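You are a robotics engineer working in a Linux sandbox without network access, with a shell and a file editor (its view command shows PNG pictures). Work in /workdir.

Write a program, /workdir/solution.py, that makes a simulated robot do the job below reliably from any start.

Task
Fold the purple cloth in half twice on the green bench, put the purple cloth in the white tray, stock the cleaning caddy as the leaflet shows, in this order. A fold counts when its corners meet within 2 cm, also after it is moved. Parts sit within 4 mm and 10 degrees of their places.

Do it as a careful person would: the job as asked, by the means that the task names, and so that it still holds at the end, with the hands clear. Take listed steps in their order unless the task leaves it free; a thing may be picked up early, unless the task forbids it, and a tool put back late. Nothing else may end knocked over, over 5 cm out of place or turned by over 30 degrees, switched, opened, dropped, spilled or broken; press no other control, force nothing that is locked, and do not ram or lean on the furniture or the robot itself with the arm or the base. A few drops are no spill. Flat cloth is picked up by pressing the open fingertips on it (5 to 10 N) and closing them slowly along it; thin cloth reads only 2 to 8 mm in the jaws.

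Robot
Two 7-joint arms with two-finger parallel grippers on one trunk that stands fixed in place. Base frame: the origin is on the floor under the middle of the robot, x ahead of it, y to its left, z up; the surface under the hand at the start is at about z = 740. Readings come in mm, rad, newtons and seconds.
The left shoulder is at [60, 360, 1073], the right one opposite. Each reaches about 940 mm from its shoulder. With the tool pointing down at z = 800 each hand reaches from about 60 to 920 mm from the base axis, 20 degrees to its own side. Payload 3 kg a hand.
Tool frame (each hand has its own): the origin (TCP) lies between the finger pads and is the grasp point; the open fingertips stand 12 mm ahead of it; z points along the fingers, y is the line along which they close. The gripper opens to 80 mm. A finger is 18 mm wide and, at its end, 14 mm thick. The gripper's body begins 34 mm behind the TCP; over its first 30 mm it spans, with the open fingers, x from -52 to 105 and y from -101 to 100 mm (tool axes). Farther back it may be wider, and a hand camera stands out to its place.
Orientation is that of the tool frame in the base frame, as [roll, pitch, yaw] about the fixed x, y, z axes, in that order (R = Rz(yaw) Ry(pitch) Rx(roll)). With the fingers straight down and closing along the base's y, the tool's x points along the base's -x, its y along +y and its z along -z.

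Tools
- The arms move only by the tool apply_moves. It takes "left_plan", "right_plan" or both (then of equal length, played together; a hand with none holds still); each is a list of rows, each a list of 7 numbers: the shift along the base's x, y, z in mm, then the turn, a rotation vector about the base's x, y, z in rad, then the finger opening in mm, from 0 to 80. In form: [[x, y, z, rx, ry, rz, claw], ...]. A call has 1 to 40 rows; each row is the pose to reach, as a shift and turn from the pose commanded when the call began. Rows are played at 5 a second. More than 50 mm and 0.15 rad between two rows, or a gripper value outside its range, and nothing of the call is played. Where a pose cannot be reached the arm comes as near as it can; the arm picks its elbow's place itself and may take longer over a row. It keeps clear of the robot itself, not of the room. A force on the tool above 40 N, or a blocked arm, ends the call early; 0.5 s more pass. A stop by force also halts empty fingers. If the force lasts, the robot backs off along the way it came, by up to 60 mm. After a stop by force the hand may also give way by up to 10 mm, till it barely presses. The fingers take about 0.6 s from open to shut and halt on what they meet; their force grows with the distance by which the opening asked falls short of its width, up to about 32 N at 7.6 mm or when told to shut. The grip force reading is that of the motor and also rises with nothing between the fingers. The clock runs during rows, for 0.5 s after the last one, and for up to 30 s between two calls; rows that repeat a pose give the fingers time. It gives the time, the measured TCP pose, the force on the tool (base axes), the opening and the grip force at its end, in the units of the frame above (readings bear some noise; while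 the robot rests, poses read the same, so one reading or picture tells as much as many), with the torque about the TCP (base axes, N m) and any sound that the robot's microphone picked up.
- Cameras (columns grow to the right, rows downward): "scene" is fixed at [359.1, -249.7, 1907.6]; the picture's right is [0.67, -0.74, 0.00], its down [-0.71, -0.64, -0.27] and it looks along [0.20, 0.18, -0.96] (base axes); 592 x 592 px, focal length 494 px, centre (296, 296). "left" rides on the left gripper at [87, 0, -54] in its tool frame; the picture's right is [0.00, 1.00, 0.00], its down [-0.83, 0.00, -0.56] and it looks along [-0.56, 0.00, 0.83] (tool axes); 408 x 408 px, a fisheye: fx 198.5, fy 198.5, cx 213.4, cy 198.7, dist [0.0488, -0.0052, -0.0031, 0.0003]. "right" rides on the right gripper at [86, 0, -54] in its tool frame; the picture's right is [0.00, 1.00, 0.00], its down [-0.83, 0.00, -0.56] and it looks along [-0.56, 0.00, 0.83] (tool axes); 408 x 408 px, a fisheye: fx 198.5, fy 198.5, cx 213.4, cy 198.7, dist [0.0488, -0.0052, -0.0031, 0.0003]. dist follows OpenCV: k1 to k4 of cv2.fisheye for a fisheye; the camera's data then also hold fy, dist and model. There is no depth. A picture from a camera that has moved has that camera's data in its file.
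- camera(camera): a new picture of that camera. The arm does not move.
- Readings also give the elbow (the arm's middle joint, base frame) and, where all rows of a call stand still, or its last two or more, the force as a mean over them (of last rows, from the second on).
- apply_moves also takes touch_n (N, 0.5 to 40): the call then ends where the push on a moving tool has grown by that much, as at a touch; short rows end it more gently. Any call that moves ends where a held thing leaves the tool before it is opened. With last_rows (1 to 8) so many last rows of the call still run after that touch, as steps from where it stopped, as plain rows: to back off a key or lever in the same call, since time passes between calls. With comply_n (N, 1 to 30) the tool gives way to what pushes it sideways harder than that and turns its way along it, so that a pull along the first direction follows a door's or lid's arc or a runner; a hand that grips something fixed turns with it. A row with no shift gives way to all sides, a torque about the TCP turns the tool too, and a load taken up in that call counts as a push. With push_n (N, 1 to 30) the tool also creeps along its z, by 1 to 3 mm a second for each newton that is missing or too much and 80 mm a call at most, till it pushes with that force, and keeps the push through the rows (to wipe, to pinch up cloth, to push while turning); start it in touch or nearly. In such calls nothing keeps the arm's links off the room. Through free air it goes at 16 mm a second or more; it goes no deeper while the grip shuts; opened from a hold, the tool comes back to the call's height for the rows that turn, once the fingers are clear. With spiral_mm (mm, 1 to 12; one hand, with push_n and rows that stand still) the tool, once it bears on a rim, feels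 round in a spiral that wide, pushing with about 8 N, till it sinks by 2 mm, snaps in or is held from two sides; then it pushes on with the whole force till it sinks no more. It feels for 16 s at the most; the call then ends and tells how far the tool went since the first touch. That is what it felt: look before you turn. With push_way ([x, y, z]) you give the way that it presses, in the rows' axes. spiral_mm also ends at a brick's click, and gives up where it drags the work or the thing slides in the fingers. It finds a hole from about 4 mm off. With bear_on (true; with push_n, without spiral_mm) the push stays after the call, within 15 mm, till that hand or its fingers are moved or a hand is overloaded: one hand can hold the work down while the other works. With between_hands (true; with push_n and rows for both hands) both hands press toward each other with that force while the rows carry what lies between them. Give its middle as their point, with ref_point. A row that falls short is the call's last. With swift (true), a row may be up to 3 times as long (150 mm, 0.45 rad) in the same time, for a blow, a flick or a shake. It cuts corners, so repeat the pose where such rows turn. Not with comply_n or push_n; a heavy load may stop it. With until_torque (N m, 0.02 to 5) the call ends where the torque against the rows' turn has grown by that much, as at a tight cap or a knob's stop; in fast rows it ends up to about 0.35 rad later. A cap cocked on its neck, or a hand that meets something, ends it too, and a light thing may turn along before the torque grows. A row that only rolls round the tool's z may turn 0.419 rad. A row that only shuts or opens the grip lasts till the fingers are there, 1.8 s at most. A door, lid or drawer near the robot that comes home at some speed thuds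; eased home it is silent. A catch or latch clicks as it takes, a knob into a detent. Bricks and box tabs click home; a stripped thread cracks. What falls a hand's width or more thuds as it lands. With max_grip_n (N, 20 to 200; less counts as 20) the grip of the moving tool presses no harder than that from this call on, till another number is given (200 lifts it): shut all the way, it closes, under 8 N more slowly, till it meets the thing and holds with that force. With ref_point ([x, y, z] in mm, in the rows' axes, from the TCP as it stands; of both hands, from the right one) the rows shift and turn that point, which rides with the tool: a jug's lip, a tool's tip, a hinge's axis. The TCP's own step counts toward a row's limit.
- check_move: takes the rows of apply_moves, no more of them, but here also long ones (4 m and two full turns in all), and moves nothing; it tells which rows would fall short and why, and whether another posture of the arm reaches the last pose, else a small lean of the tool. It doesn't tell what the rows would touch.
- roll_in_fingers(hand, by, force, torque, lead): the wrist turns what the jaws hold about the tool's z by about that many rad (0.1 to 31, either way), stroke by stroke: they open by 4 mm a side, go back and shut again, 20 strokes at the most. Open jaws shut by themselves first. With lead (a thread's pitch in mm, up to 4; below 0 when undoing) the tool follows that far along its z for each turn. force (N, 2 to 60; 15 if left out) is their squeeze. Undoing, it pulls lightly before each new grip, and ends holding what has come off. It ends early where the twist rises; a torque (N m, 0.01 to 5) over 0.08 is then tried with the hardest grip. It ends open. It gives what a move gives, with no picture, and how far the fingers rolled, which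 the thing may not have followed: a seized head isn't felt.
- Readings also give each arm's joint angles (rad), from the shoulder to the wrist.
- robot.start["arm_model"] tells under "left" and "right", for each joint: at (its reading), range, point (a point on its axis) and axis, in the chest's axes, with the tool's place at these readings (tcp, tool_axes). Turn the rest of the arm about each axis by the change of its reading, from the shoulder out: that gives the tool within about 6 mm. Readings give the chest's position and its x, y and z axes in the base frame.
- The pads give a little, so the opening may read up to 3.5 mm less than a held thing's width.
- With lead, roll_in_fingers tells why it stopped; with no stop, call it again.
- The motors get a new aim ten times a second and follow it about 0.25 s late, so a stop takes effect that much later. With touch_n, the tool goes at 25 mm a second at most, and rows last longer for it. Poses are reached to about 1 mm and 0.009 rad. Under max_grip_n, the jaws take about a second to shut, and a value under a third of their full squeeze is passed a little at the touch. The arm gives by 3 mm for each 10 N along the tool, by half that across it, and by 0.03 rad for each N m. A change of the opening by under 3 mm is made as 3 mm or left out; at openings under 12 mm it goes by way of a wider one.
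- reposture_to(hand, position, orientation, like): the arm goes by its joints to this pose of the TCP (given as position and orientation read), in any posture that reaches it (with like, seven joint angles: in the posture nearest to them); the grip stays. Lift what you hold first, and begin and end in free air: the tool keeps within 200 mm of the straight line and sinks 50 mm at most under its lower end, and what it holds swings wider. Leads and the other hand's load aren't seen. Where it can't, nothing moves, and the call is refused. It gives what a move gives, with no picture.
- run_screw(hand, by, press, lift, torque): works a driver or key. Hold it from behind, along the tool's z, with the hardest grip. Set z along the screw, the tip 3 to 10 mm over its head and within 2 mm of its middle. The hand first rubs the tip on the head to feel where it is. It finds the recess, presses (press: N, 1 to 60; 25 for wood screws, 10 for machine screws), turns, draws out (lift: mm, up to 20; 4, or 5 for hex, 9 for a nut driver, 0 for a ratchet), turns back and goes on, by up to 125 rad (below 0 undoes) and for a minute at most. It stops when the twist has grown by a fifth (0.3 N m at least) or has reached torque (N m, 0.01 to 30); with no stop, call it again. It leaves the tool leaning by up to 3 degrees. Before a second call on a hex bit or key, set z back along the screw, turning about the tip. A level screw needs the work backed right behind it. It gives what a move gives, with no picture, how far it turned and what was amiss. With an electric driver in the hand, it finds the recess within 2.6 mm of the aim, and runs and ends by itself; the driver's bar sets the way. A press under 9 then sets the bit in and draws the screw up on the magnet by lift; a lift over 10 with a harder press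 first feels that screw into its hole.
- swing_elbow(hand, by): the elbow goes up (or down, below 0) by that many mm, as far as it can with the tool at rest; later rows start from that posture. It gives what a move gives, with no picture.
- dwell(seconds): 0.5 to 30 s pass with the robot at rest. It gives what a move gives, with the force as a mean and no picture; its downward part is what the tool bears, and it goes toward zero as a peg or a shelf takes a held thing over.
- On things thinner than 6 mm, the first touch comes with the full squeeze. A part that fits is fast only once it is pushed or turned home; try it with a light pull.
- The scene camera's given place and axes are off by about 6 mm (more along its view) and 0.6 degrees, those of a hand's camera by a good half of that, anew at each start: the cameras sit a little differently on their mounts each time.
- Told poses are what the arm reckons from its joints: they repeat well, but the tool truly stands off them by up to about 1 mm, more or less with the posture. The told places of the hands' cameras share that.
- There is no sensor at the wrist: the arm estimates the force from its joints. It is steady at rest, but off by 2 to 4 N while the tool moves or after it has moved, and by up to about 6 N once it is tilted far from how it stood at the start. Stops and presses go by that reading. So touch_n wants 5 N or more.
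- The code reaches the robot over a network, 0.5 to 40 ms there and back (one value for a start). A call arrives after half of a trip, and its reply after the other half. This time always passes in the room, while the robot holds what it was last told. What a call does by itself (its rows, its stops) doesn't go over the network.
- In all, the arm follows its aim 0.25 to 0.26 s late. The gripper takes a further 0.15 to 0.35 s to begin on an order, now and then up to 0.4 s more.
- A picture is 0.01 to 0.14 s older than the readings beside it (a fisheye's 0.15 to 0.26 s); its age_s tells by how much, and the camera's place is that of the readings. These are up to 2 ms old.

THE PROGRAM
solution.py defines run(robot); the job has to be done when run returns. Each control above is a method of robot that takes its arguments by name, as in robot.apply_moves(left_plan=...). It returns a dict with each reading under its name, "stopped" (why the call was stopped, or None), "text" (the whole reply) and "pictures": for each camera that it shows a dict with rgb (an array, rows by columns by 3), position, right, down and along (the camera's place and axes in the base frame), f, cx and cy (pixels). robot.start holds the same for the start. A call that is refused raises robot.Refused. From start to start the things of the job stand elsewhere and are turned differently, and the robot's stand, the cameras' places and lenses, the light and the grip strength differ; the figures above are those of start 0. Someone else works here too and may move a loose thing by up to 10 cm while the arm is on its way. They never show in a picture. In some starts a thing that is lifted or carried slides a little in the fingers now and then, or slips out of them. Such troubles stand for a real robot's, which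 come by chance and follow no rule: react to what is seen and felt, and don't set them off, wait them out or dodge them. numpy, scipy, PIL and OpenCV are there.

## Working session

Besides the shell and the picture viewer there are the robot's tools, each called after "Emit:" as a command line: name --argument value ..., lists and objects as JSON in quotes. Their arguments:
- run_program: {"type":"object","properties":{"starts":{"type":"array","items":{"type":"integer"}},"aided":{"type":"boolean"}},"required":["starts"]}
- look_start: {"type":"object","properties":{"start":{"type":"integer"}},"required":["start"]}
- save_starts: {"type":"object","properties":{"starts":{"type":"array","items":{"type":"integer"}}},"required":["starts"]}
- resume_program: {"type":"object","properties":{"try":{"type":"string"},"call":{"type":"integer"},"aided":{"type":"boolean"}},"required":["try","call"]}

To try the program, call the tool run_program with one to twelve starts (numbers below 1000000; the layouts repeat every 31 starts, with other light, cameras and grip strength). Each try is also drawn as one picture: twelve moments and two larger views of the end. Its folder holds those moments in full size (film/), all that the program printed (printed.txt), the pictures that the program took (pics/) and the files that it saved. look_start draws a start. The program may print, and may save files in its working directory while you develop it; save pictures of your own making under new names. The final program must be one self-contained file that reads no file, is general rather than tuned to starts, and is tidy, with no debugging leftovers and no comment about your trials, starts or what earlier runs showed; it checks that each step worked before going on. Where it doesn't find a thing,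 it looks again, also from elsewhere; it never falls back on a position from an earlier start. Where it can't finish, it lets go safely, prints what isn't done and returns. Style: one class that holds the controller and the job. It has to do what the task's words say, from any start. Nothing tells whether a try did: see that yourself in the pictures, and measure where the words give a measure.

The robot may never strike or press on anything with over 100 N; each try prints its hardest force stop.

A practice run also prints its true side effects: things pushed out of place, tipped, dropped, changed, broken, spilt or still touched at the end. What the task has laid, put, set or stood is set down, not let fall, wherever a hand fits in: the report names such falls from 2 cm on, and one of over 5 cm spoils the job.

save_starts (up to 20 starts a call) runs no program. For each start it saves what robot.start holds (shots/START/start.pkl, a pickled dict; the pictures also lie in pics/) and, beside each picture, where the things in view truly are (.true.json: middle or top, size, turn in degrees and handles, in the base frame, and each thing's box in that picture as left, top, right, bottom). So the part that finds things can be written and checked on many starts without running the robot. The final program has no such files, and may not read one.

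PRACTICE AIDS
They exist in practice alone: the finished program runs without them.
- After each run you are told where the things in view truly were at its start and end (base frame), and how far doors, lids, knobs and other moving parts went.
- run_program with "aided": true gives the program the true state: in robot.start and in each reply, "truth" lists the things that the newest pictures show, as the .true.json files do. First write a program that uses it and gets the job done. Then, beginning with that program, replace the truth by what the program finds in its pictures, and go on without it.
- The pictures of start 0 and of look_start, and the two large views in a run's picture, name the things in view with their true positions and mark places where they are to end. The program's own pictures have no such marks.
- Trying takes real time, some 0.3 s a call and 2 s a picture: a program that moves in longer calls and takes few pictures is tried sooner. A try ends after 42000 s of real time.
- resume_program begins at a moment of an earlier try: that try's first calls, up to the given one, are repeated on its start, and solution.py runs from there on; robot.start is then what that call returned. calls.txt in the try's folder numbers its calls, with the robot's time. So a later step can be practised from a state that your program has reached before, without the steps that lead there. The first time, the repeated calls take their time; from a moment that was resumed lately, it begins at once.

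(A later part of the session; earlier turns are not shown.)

```bash
cd /workdir && cat src/d_caddy.py
```

```text
    # Finding the caddy and its parts

    def find_caddy(self, views):
        poses = [(x, y, BENCH, heading, 0, 0) for x in np.arange(self.edge + 35, self.edge + 230, 8)
                 for y in range(-50, 750, 8) for heading in range(-36, 37, 6)]
        rough = poses[np.argmax(colour_fit(views, CADDY, poses))]
        pose, fit = search(lambda trials: colour_fit(views, CADDY, trials), rough, (8, 8, 0, 5, 0, 0))
        for span in (8, 2):
            pose = edge_fit(views, CADDY, pose, (span, span, 0, span / 2, 0, 0))[0]
        return pose if fit > 0.25 else None

    def see_caddy(self):
        """Find the caddy, and return two views of its side in which its parts don't hide each other."""
        x, y = (self.edge + 100, 300) if self.caddy is None else self.caddy[:2]
        for shift in (60, 140, -300, 100):
            views = [self.view_from("left", x + 15, y + side, BENCH + 175) for side in (-55, 55)]
            caddy = self.find_caddy(views)
            if caddy is not None and np.hypot(*caddy[:2] - (x, y)) < 30:
                self.caddy = caddy
                return views
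            x, y = (x, y + shift) if caddy is None else caddy[:2]
        raise RuntimeError("the caddy can't be found")

    def true_aim(self):
        """Turn the left camera's told axes about the TCP till it sees the caddy at one place from both sides."""
        self.see_caddy()
        places = []
        for heading in (-90, 90):
            self.move({"left": [(*self.caddy[:2], BENCH + 175, heading, 0, 0)]}, turn=8, hold=1)
            places.append(edge_fit([self.look("left")], CADDY, self.caddy, (9, 9, 0, 2, 0, 0))[0][:3])
        tcp, frame = self.measured("left")
        ray = places[1] - tcp
        self.aim["left"] = Rotation.from_rotvec(np.cross(ray, places[0] - places[1]) @ frame / (2 * ray @ ray)).as_matrix()

    def find_leaflet(self, views):
        """The line of the leaflet's lower edge, as slope and offset of x over y."""
        ys, margins = np.arange(-170, 80, 6), np.array([2, 5, 12, 25])[:, None, None]

        def score(lines):
            sides = [np.stack(np.broadcast_arrays(lines[:, :1] * ys + lines[:, 1:] + sign * margins,
                                                  ys + self.caddy[1], BENCH), -1) for sign in (-1, 1)]
            near, far = [np.max([sample(view["green"], project(view, side)) for view in views], 0) for side in sides]
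            return (near - far).mean((0, 2))

        slope, x = search(score, (0, self.edge + 460), (0.15, 130))[0]
        return slope, x - slope * self.caddy[1]

    def back(self, y):
        """The x up to which the bench is free in front of the leaflet."""
        return np.polyval(self.leaflet, y)

    def socket(self, name):
        """The pose that a part has in the caddy."""
        along, foot = PARTS[name]["socket"]
        origin = placed(np.array([[0, along, foot + PARTS[name]["grip"]]]), self.caddy)[0]
        return np.array([*origin, self.caddy[3] + 90, 0, 0])

    def is_stocked(self, name, views):
        """Whether a part shows above its socket."""
        crown = dict(PARTS[name], spots=[PARTS[name]["crown"]])
        return search(lambda poses: colour_fit(views, crown, poses), self.socket(name), (2, 2, 0, 0, 0, 0))[1] > 0.8

    @staticmethod
    def refine(thing, views, pose, loose=False):
        """A part's pose near a guess, and how well it fits the views. If loose, its height and tilt are sought too."""
        free = np.array([1, 1, loose, 2 * (not thing["turned"] or pose[4] % 180 != 0), 2 * (loose and pose[4] != 0), 0])
        pose, _ = search(lambda poses: colour_fit(views, thing, poses), pose, 6 * free, rounds=4)
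        for span in (5, 1.5):
            pose, outline = edge_fit(views, thing, pose, span * free)
        return pose, colour_fit(views, thing, pose)[0] * outline

    def match(self, name, views, attitudes, xs, ys, loose=False):
        """The best pose of a part over a grid and its fit, from some tilts, spins and heights over the bench."""
        thing = PARTS[name]
        colour, spots = thing["spots"][0]
        guesses = []
        for tilt, spin, height in attitudes:
            headings = [0] if thing["turned"] and tilt % 180 == 0 else range(0, 360, 15)
            poses = np.array([resting(thing, 0, 0, heading, tilt, spin) + RISE * height for heading in headings])
            anchors = placed(np.median(spots[:, 2]) * UP[None], poses)[:, 0]
            shares = plan_view(views, colour, xs, ys, anchors[0, 2]).mean(0)
            poses[:, :2] -= anchors[:, :2]
            poses = [pose + [xs[i], ys[j], 0, 0, 0, 0] for i, j in np.argwhere(shares > 0.45 * shares.max())
                     for pose in poses]
            if poses:
                fits = colour_fit(views, thing, poses)
                guesses.append((fits.max(), poses[np.argmax(fits)]))
        found = [self.refine(thing, sorted(views, key=lambda view: -colour_fit([view], thing, pose)[0])[:4], pose, loose)
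                 for _, pose in sorted(guesses, key=lambda guess: -guess[0])[:4]]
        return max(found, key=lambda candidate: candidate[1], default=(None, 0))

    def find_part(self, name, views):
        """The pose in which a part rests on the bench or is propped on the caddy, or None."""
        x, y = self.caddy[:2]
        least = 0.2 if name in ("cap", "brush") else 0.1  # White and yellow are colours of other things too.
        rests = [(*rest, 0) for rest in PARTS[name]["rests"][:1 if name == "cap" else None]]
        pose, fit = self.match(name, self.masked(views) if name == "cap" else views, rests,
                               np.arange(self.edge, self.back(y) + 20, 5), y + np.arange(-520, 420, 5))
        if name != "cap" and (fit < least or np.all(np.abs(pose[:2] - (x, y)) < (95, 175))):
            propped = self.match(name, views, product((0, 25, 50, 70, 90, 110, 130), [0], (3, 18, 34)),
                                 x + np.arange(-110, 110, 5), y + np.arange(-190, 190, 5), loose=True)
            pose, fit = propped if propped[1] > 1.3 * fit else (pose, fit)
        return pose if fit > least else None

    def masked(self, views):
        """The views without the white of the parts found so far, which could pass for the cap."""
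        views = [dict(view, white=view["white"].copy()) for view in views]
        for view, (name, pose) in product(views, self.parts.items()):
            points = placed(PARTS[name]["points"], pose)
            outline = project(view, points[outline_of(view, points)]).round().astype(np.int32)
            if name != "cap":
                cv2.fillConvexPoly(view["white"], outline, 0)
        return [dict(view, coloured=1 - view["white"]) for view in views]

    def find_parts(self, views):
        """Find the missing parts. One that shows above its socket but wasn't seated there may lie across it."""
        for name in sorted(PARTS.keys() - self.parts.keys(), key=lambda name: name == "cap"):
            pose = self.find_part(name, views)
            if name in self.stocked and (pose is None or abs(pose[4]) < 30):
                self.parts[name] = self.socket(name)
            elif pose is not None:
                self.parts[name] = pose
                self.stocked.discard(name)

    @staticmethod
    def cap_at(middle, heading, tilt):
        pose = np.array([*middle, heading, tilt, 0], float)
        return np.append(placed(-CAP_MIDDLE, pose)[0], pose[3:])

    def find_cap_outline(self, views, near):
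        """The pose in which the cap stands or lies, whichever way round."""
        on_caddy = np.all(np.abs((near - self.caddy)[:3] @ frames(self.caddy))[:2] < (34, 114))
        fits = []
        for heading, tilt in [(0, 0)] + [(heading, 90) for heading in range(0, 180, 20)]:
            pose = self.cap_at((*near[:2], BENCH + 13 + CADDY_FLOOR * on_caddy), heading, tilt)
            for span in (7, 2):
                pose, fit = edge_fit(views, PARTS["cap"], pose, (span, span, 0, span * tilt / 90, 0, 0))
            fits.append((fit, pose))
        return max(fits, key=lambda candidate: candidate[0])[1]

    def orient_cap(self, views, pose):
        """The cap's pose the right way round: its mouth shows as a bright rim round a darker middle."""
        closed = 0
        for view in views:
            seen = edge_fit([view], PARTS["cap"], pose, (3, 3, 0, pose[4] / 30, 0, 0))[0]
            ray = view["position"] - placed(CAP_MIDDLE, seen)[0]
            facing = frames(seen)[:, 2] @ ray / np.linalg.norm(ray)
            rings = [placed(CAP_MIDDLE + lathe((13 * np.sign(facing), radius)), seen) for radius in (4, 10, 11.5, 13)]
            middle, *rim = sample(view["image"], project(view, rings)).mean(-1) + 5
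            closed += facing ** 3 / (ray @ ray) * np.log(1.25 * middle.mean() / np.median(np.max(rim, 0)))
        return pose if closed > 0 else self.cap_at(placed(CAP_MIDDLE, pose)[0], pose[3] + 180, 180 - pose[4])

    def look_along_cap(self, pose):
        """A view of a lying cap's end from low down, if there is room for one."""
        room = self.gauge(None, self.gap["left"])
        for height, lean, spelling in product((45, 75), (-20, 0), self.spellings("cap", pose)):
            key = self.grip_key(spelling, lean, CAP_MIDDLE[0, 2]) + RISE * height
            path = np.isfinite(self.merit(room, key)) and self.route(self.key["left"], key, room)
            if path and self.in_reach("left", [*path, key]):
                self.move({"left": [*path, key]}, hold=1)
                return [self.look("left")]
        return []

    def inspect(self, name):
        """Take a closer look at how a part lies."""
        pose = self.parts[name]
        views = [self.view_from("left", min(pose[0] + ahead, self.back(pose[1]) - 80), pose[1] + side, BENCH + 150)
                 for ahead, side in ((70, -110), (-30, 0), (70, 110))]
        pose, fit = self.refine(PARTS[name], views, pose)
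        if fit < 0.18:
            raise RuntimeError(f"the {name} isn't where it was")
        if name == "cap":
            pose = self.find_cap_outline(views, pose)
            pose = self.orient_cap(views + (self.look_along_cap(pose) if pose[4] else []), pose)
        self.parts[name] = pose

    def find_clutter(self, views):
        """Points over whatever else covers the bench, as the tray and other people's things."""
        xs, ys = np.arange(self.edge + 12, self.back(self.caddy[1]) - 40, 8), self.caddy[1] + np.arange(-480, 400, 8)
        covered = (plan_view(views, "green", xs, ys).max(0) < 0.3).astype(np.uint8)
        rows, columns = np.nonzero(cv2.morphologyEx(covered, cv2.MORPH_OPEN, np.ones((3, 3))))
        cells = np.column_stack([xs[rows], ys[columns]])
        cells = cells[cKDTree(self.solids()[:, :2]).query(cells)[0] > 35]
        return np.array([(x, y, BENCH + z) for x, y in cells for z in (10, 25, 40)]).reshape(-1, 3)

    def survey(self):
        """Find the caddy and its parts, from more places as long as one of them is missing."""
        self.set_jaws(["left"], 80)
        views = self.see_caddy()
        self.stocked = {name for name in PARTS if self.is_stocked(name, views)}
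        self.parts = {name: self.socket(name) for name in self.stocked & self.seated}
        for spots in (((680, 140), (770, 0), (680, -140)), ((620, -250), (740, -290), (600, -380)),
                      ((620, 180), (760, 240), (600, 300))):
            views += [self.view_from("left", x, self.caddy[1] + side, BENCH + 235) for x, side in spots]
            self.leaflet = self.leaflet or self.find_leaflet(views)
            self.find_parts(views)
            self.find_parts(views[-3:])
            if len(self.parts) == len(PARTS):
                break
        self.clutter = self.find_clutter(views)

    # Planning the left hand's grips

    def solids(self, but=None):
        return np.vstack([placed(PARTS[name]["points"], pose) for name, pose in self.parts.items() if name != but]
                         + [placed(CADDY["points"], self.caddy)])

    def obstacles(self, but):
        return np.vstack([self.solids(but), self.clutter])

    def gauge(self, but, gap):
        """A function that tells the room which the left hand and its load have at a key."""
        obstacles = self.obstacles(but)
        things, tall = cKDTree(obstacles), cKDTree(obstacles[obstacles[:, 2] > BENCH + 60])
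        finger = FINGER + [0, gap / 2, 0]
        hand = np.vstack([GRIPPER, finger, finger * [1, -1, 1]])

        def room(key, load=None):
            position, frame = tool_pose("left", key)
            points = position + (hand if load is None else np.vstack([hand, load])) @ frame.T
            x, y, z = points.T
            over_bench = np.hypot(np.maximum(self.edge - x, 0), np.maximum(z - BENCH, 0))
            over_bench[len(GRIPPER):len(hand)] = 99
            forearm = tall.query(position - WRIST * frame[:, 2])[0] - 175 if abs(key[5]) > 30 else 20
            return min(over_bench.min(), forearm, (self.back(y) + 0.35 * (z - BENCH) - x).min() + 2,
                       things.query(points[z < BENCH + 150], distance_upper_bound=20)[0].min(initial=20))

        return room

    @staticmethod
    def grip_key(pose, lean, along):
        """The left hand's key with its pads so far along a part from its origin, or as near as the bench allows."""
        key = np.array([0, 0, 0, (pose[3] + 230) % 360 - 140, 0, lean], float)
        key[:3] = placed(along * UP[None], pose)[0] + FINGERTIP * tool_pose("left", key)[1][:, 2]
        key[2] = max(key[2], BENCH + 2 + 9 * abs(np.sin(np.radians(lean))))
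        return key

    @staticmethod
    def spellings(name, pose):
        """The poses that place a part alike; the fingers can close across the heading of each."""
        if PARTS[name]["turned"] and pose[4] % 180 == 0:
            return [np.array([*pose[:3], heading, *pose[4:]]) for heading in np.arange(0, 360, 7.5)]
        return [pose, pose * [1, 1, 1, 1, -1, 1] + [0, 0, 0, 180, 0, 0]]

    def merit(self, room, key):
        """How good a key is for its room and for the arm's stretch; very low where it can't be used."""
        position, frame = tool_pose("left", key)
        stretch = np.linalg.norm(position - WRIST * frame[:, 2] - SHOULDER["left"])
        space = room(key) if stretch < 803 and all(np.abs(key - missed).max() > 10 for missed in self.missed) else 0
        strain = max(0, stretch - 770) / 5 + max(0, abs(key[3] - 45) - 125) / 5 + abs(key[5]) / 7
        return min(space, 14) - strain if space > 6 else -np.inf

    def sight(self, name, key):
        """How far other parts stand from the left camera's line of sight to a part."""
        position, frame = tool_pose("left", key)
        line = np.linspace(position + 87 * frame[:, 0], position, 12)[:, :2]
        return min([np.linalg.norm(line - pose[:2], axis=1).min()
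                    for other, pose in self.parts.items() if other != name] + [60])

    def route(self, start, goal, room, load=None):
        """The lowest way from one key over to another with room all along, or None."""
< truncated lines 262-263 >
... product(range(20, 241, 20), (0, 60, -60)):
            path = np.array([start, start, (start + goal) / 2 + bend * across, goal, goal])
            path[1:4, 0] = np.clip(path[1:4, 0], min(start[0], goal[0]), self.back(start[1]) - 110)
            path[:, 2] = np.maximum(path[:, 2], BENCH + height)
            if all(room(key, load) > 13 for key in [path[0], *self.steps([path], 15, 10)[::-1, 0]]):
                return list(path)
        return None

    def plan_transfer(self, name, start, goals, along=0):
        """How to bring a part to one of some poses: its pose as gripped, the two keys and the routes."""
        body = PARTS[name]["points"]
        width = np.ptp(body[np.abs(body[:, 2] - along) < 9, 0 if start[5] else 1])
        room = self.gauge(name, width + 20)
        plans, put_merits = [], {}
        goals = [spelling for goal in goals for spelling in self.spellings(name, goal)]
        for pose, lean in product(self.spellings(name, start), (0, -12, 12, -22, 22, -35, 35, 47)):
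            take = self.grip_key(pose, lean, along)
            ends = [(i, lean + goal[4] - pose[4]) for i, goal in enumerate(goals) if abs(lean + goal[4] - pose[4]) < 50]
            merit = self.merit(room, take) + self.sight(name, take) / 10 if ends else -np.inf
            for i, end in ends if np.isfinite(merit) else []:
                if (i, end) not in put_merits:
                    put_merits[i, end] = self.merit(room, self.grip_key(goals[i], end, along))
                turn = abs((goals[i][3] + 230) % 360 - 140 - take[3])
                cost = turn / 60 + np.linalg.norm(goals[i][:2] - pose[:2]) / 100 + 3 * (goals[i][0] < self.edge + 90)
                plans.append((merit + put_merits[i, end] - cost, pose, take, goals[i], end))
        plans = sorted((plan for plan in plans if np.isfinite(plan[0])), key=lambda plan: -plan[0])
        tried = []
        for _, pose, take, goal, end in plans:
            put = self.grip_key(goal, end, along)
            if len(tried) == 25 or any(np.abs(np.append(take, put) - keys).max() < 10 for keys in tried):
                continue
            tried.append(np.append(take, put))
            position, frame = tool_pose("left", take)
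            points = placed(body, pose)
            hover = take + RISE * max(points[:, 2].max() + 18 - take[2], 50)
            approach = self.route(self.key["left"], hover, self.gauge(None, self.gap["left"]))
            carry = self.route(take + RISE * 25, put + RISE * 40, room, (points[::3] - position) @ frame)
            if approach and carry and self.in_reach("left", [*approach, take, *carry, put]):
                return name, width, pose, take, goal, put, [*approach, hover], carry
        return None

    def open_spots(self, name, wanted, least):
        """Spots beside and behind the caddy with at least so much room for a part, out of the wanted part's way."""
        things = cKDTree(self.obstacles(name)[:, :2])
        for x, sides in product((75, 150, 225, 300), (np.arange(-420, -205, 15), np.arange(-205, 180, 15))):
            spots = np.column_stack([np.full(len(sides), self.edge + x), self.caddy[1] + sides])
            room = np.minimum(things.query(spots)[0], min(x, least + 50))
            room[(np.linalg.norm(spots - self.parts[wanted][:2], axis=1) < (30 if name == wanted else 220))
                 | (np.linalg.norm(spots - SHOULDER["left"][:2], axis=1) > 730)
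                 | (np.abs(spots - self.caddy[:2]) < (120, 205)).all(1)] = 0
            if room.max() > least:
                yield spots[np.argmax(room - np.linalg.norm(spots - self.parts[name][:2], axis=1) / 1000)]

    def moves(self, name, wanted):
        """Transfers of a part, the most useful first: to its socket, to stand in the open, to lie ready for that."""
        thing, pose = PARTS[name], self.parts[name]
        tilt = pose[4]
        if name == wanted and not tilt:
            yield pose, [self.socket(name)]
        goal_tilt = tilt - 67 if name == "cap" and tilt else 0  # So near the bench the hand can't turn by 90.
        headings = [0] if thing["turned"] and not goal_tilt else range(0, 360, 45)
        for start in [pose] if thing["turned"] or tilt else [pose, pose + [0, 0, 0, -90, 0, 90]]:
            yield start, [resting(thing, *spot, heading, goal_tilt, start[5])
                          for spot in self.open_spots(name, wanted, 60) for heading in headings]
        if tilt:
            room = self.gauge(name, 70)
            goals = [resting(thing, *spot, heading, 180 if tilt == 180 else thing["rests"][1][0], pose[5])
                     for spot in self.open_spots(name, wanted, 110) for heading in range(195, 475, 25)]
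            goals = [goal for goal in goals if self.merit(room, self.grip_key(goal, 47, 0)) > -np.inf]
            yield pose, goals
            yield pose, goals, 12 - thing["grip"]

    def plan_rake(self, name):
        """How to draw a fallen part out of a tight spot: the route, the key behind or on it, and the stroke."""
        points = placed(PARTS[name]["points"], self.parts[name])
        things, room = cKDTree(self.obstacles(name)[:, :2]), self.gauge(name, 0)

        def clearance(shift):
            x, y, _ = (points + shift).T
            return min(things.query(np.column_stack([x, y]))[0].min(), x.min() - self.edge, (self.back(y) - x).min())

        way = max((axes(self.parts[name][3] + turn)[0] for turn in (0, 90, 180, 270)),
                  key=lambda way: sum(min(clearance(way * far), 130) for far in (10, 25, 50, 75, 100)))
        middle, stroke = (points.min(0) + points.max(0)) / 2, np.append(way * 100, [0, 0, 0])
        axis = frames(self.parts[name])[:, 2]
        for share, behind in product((0, 0.35, -0.35), (16 + np.max((middle - points) @ way), 8, 0)):
            spot = middle + share * np.ptp(points @ axis) * axis - behind * way
            spot[2] = points[np.linalg.norm((points - spot)[:, :2], axis=1) < 12, 2].max(initial=BENCH) + 10
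            keys = [np.array([*spot, heading, 0, lean])
                    for heading in range(-135, 225, 15) for lean in (0, -12, 12, -22, 22, 35, 47)]
            merits = [self.merit(room, key) + self.merit(room, key + stroke / 2) for key in keys]
            for key in [keys[i] for i in np.argsort(merits)[::-1][:8] if np.isfinite(merits[i])]:
                approach = self.route(self.key["left"], key + RISE * 45, self.gauge(None, 0))
                if approach and self.in_reach("left", [*approach, key, key + stroke]):
                    return approach, key, stroke
        return None

    # Stocking the caddy

    def take(self, name, pose, take, approach, width):
        """Look at a part from close by, then grip it. Returns where its origin is in the tool frame."""
        self.move({"left": approach[:-1]}, stride=40, turn=8)
        self.set_jaws(["left"], width + 20)
        self.move({"left": approach[-1:]}, stride=20, hold=1)
        colour, spots = PARTS[name]["spots"][0]
        colour = "not green" if name == "cap" and pose[4] else colour  # Its dark mouth may be what shows.
        seen, fit = self.refine(dict(PARTS[name], spots=[(colour, spots)]), [self.look("left")], pose)
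        if fit < 0.12 or np.linalg.norm(seen[:2] - pose[:2]) > 11:
            raise RuntimeError(f"the {name} isn't where it was")
        take = take + (seen - pose) * [1, 1, 1, 1, 0, 0]
        self.settle("left", take + RISE * (self.key["left"][2] - take[2] - 8))
        self.move({"left": [take]}, stride=10, touch_n=7)
        self.settle("left", take)
        self.set_jaws(["left"], 0)
        if not min(width - 5, 0.7 * width) < self.jaws("left") < width + 3:
            self.set_jaws(["left"], width + 20)
            raise RuntimeError(f"the fingers missed the {name}")
        position, frame = self.measured("left")
        return take, (seen[:3] - position) @ frame * [1, 0, 1]

    def held_foot(self, name, goal, origin):
        """How far the held part's foot is off the line down to its goal, as the hand's camera sees it."""
        position, frame = self.measured("left")
        pose = np.array([*(position + frame @ origin), *goal[3:]])
        piece = PARTS[name]["shape"][0]
        view = self.look("left")
        points, normals = silhouette(view, [piece], pose)
        low = points[:, 2] < piece[:, 2].min() + 14
        points, normals = placed(points[low], pose), normals[low]
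        colour = view[PARTS[name]["spots"][0][0]]
        directions = np.array(axes(goal[3]))

        def score(shifts):
            pixels = project(view, points + (shifts @ directions)[:, None])
            step = sample(view["image"], pixels + normals) - sample(view["image"], pixels - normals)
            contrast = np.linalg.norm(step, axis=-1)
            inside = sample(colour, pixels - 2 * normals)
            return (contrast / (contrast + 30) * (0.3 + inside)).mean(1) - np.abs(shifts).sum(1) / 100

        return pose[:3] + search(score, (0, 0), (10, 2))[0] @ directions - goal[:3]

    def press(self, force, **options):
        """Push down with a force, then take back what the arm gave, so that it won't spring on once it lets go."""
        self.move({"left": [self.key["left"]]}, hold=6, push_n=force, push_way=[0, 0, -1], may_stop=True, **options)
        self.shift(["left"], UP * ARM_GIVE * np.clip(self.reading["left_force"][2], 0, force), may_stop=True)

    def insert(self, name, goal, put, origin):
        """Lower the held part into its socket, feeling round if it lands on the rim, and push it home."""
        slack = 5 if name == "cap" else 16
        self.settle("left", put + RISE * 40)
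        put = put - [*self.held_foot(name, goal, origin)[:2], 0, 0, 0, 0]
        self.settle("left", put + RISE * 40)
        self.move({"left": [put - RISE * 2]}, stride=2.5, touch_n=6, may_stop=True)
        for options in ({}, {"spiral_mm": 8}):
            if self.jaws("left") > 2:
                self.press(8, **options)
            if self.key["left"][2] < put[2] + slack:
                break
        else:
            raise RuntimeError(f"the {name} doesn't go in")
        if self.jaws("left") > 2:
            self.seated.add(name)

    def set_down(self, key):
        self.move({"left": [key + RISE * 14]}, stride=12, touch_n=6, may_stop=True)
        self.move({"left": [key - RISE * 6]}, stride=2, touch_n=6, may_stop=True)

    def release(self, width):
        """Open the jaws and lift them off, then shut them to feel that they are empty; else set the part back."""
        key = self.key["left"]
        for _ in range(6):
            self.set_jaws(["left"], width + 16)
            self.rise(["left"], 160, may_stop=True)
            self.set_jaws(["left"], 0)
            if self.jaws("left") < 2:
                return
            self.set_down(key)
        self.set_jaws(["left"], width + 16)

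    def transfer(self, name, width, pose, take, goal, put, approach, carry):
        """Take a part and put it at its goal, or back where it was if that fails."""
        self.missed.append(take)
        take, origin = self.take(name, pose, take, approach, width)
        self.missed.clear()
        try:
            self.move({"left": [take + RISE * (carry[0][2] - take[2])]}, stride=20)
            self.move({"left": carry[1:]}, stride=25)
            if np.allclose(goal[:3], self.socket(name)[:3]):
                self.insert(name, goal, put, origin)
            else:
                self.set_down(put)
                if self.key["left"][2] > put[2] + 15:
                    self.missed.append(put)
                    raise RuntimeError(f"the {name} can't be set down there")
        except RuntimeError:
            self.set_jaws(["left"], 0)
            if self.jaws("left") > 2:
                reached = np.argmin(np.linalg.norm(np.subtract(carry, self.key["left"])[:, :2], axis=1))
                self.move({"left": carry[reached::-1]}, stride=25)
                self.set_down(take)
            raise
        finally:
            self.release(width)

    def rake(self, approach, key, stroke):
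        """Set the shut fingertips behind or on a part and draw it along the bench."""
        self.set_jaws(["left"], 0)
        self.move({"left": approach}, stride=35)
        self.move({"left": [key + RISE * 8]}, stride=8, touch_n=6, may_stop=True)
        self.move({"left": [key - RISE * 14]}, stride=2.5, touch_n=6, may_stop=True)
        self.move({"left": [self.key["left"] + stroke]}, stride=5, push_n=6, push_way=[0, 0, -1], may_stop=True)

    def advance(self, name):
        """Bring a part to its socket or, if it has fallen over or is hemmed in, one step nearer to that.

        Tells whether there was a way to do so.
        """
        low = name == "cap" or self.parts[name][4]
        if low:
            self.inspect(name)
        distances = {other: np.linalg.norm(self.parts[other][:2] - self.parts[name][:2])
                     for other in self.parts.keys() - self.stocked}
        for other in sorted(distances, key=distances.get):
            for move in self.moves(other, name) if distances[other] < 170 else []:
                if plan := self.plan_transfer(other, *move):
                    self.transfer(*plan)
                    return True
        if plan := low and self.plan_rake(name):
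            self.rake(*plan)
        return bool(plan)

    def tap_cap(self):
        """Click home a cap that sits loose on the mister, with the shut fingertips."""
        top = np.array([*self.socket("cap")[:2], BENCH + CADDY_FLOOR + 114, 90, 0, 0])
        self.move({"left": [top + RISE * 40]})
        self.set_jaws(["left"], 0)
        self.move({"left": [top - RISE * 3]}, stride=4, touch_n=6, may_stop=True)
        self.press(29)
        self.clicked |= abs(self.key["left"][2] - top[2]) < 1.2

    def stock_caddy(self):
        """Stock the parts in the leaflet's order, each step by how the parts are seen to lie."""
        self.reposture("right", (560, self.tray[1] + 60, BENCH + 380, -90, 0, 0), UPRIGHT["right"])
        self.reposture("left", (500, 300, BENCH + 270, 90, 0, 0), UPRIGHT["left"])
        self.true_aim()
        tries = dict.fromkeys(PARTS, 0)
        while True:
            self.survey()
            self.clicked &= "cap" in self.stocked
            name = next((name for name in PARTS if name not in self.stocked or name == "cap" and not self.clicked), None)
            if name is None:
                return
            if tries[name] >= 24:
                raise RuntimeError(f"the {name} can't be {'put in its place' if name in self.parts else 'found'}")
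            tries[name] += 1
            try:
                if name in self.stocked:
                    self.tap_cap()
                elif name not in self.parts or not self.advance(name):
                    tries[name] += 7
            except RuntimeError as trouble:
                print(f"Looking again, as {trouble}.")
            self.rise(["left"], 150, may_stop=True)
```

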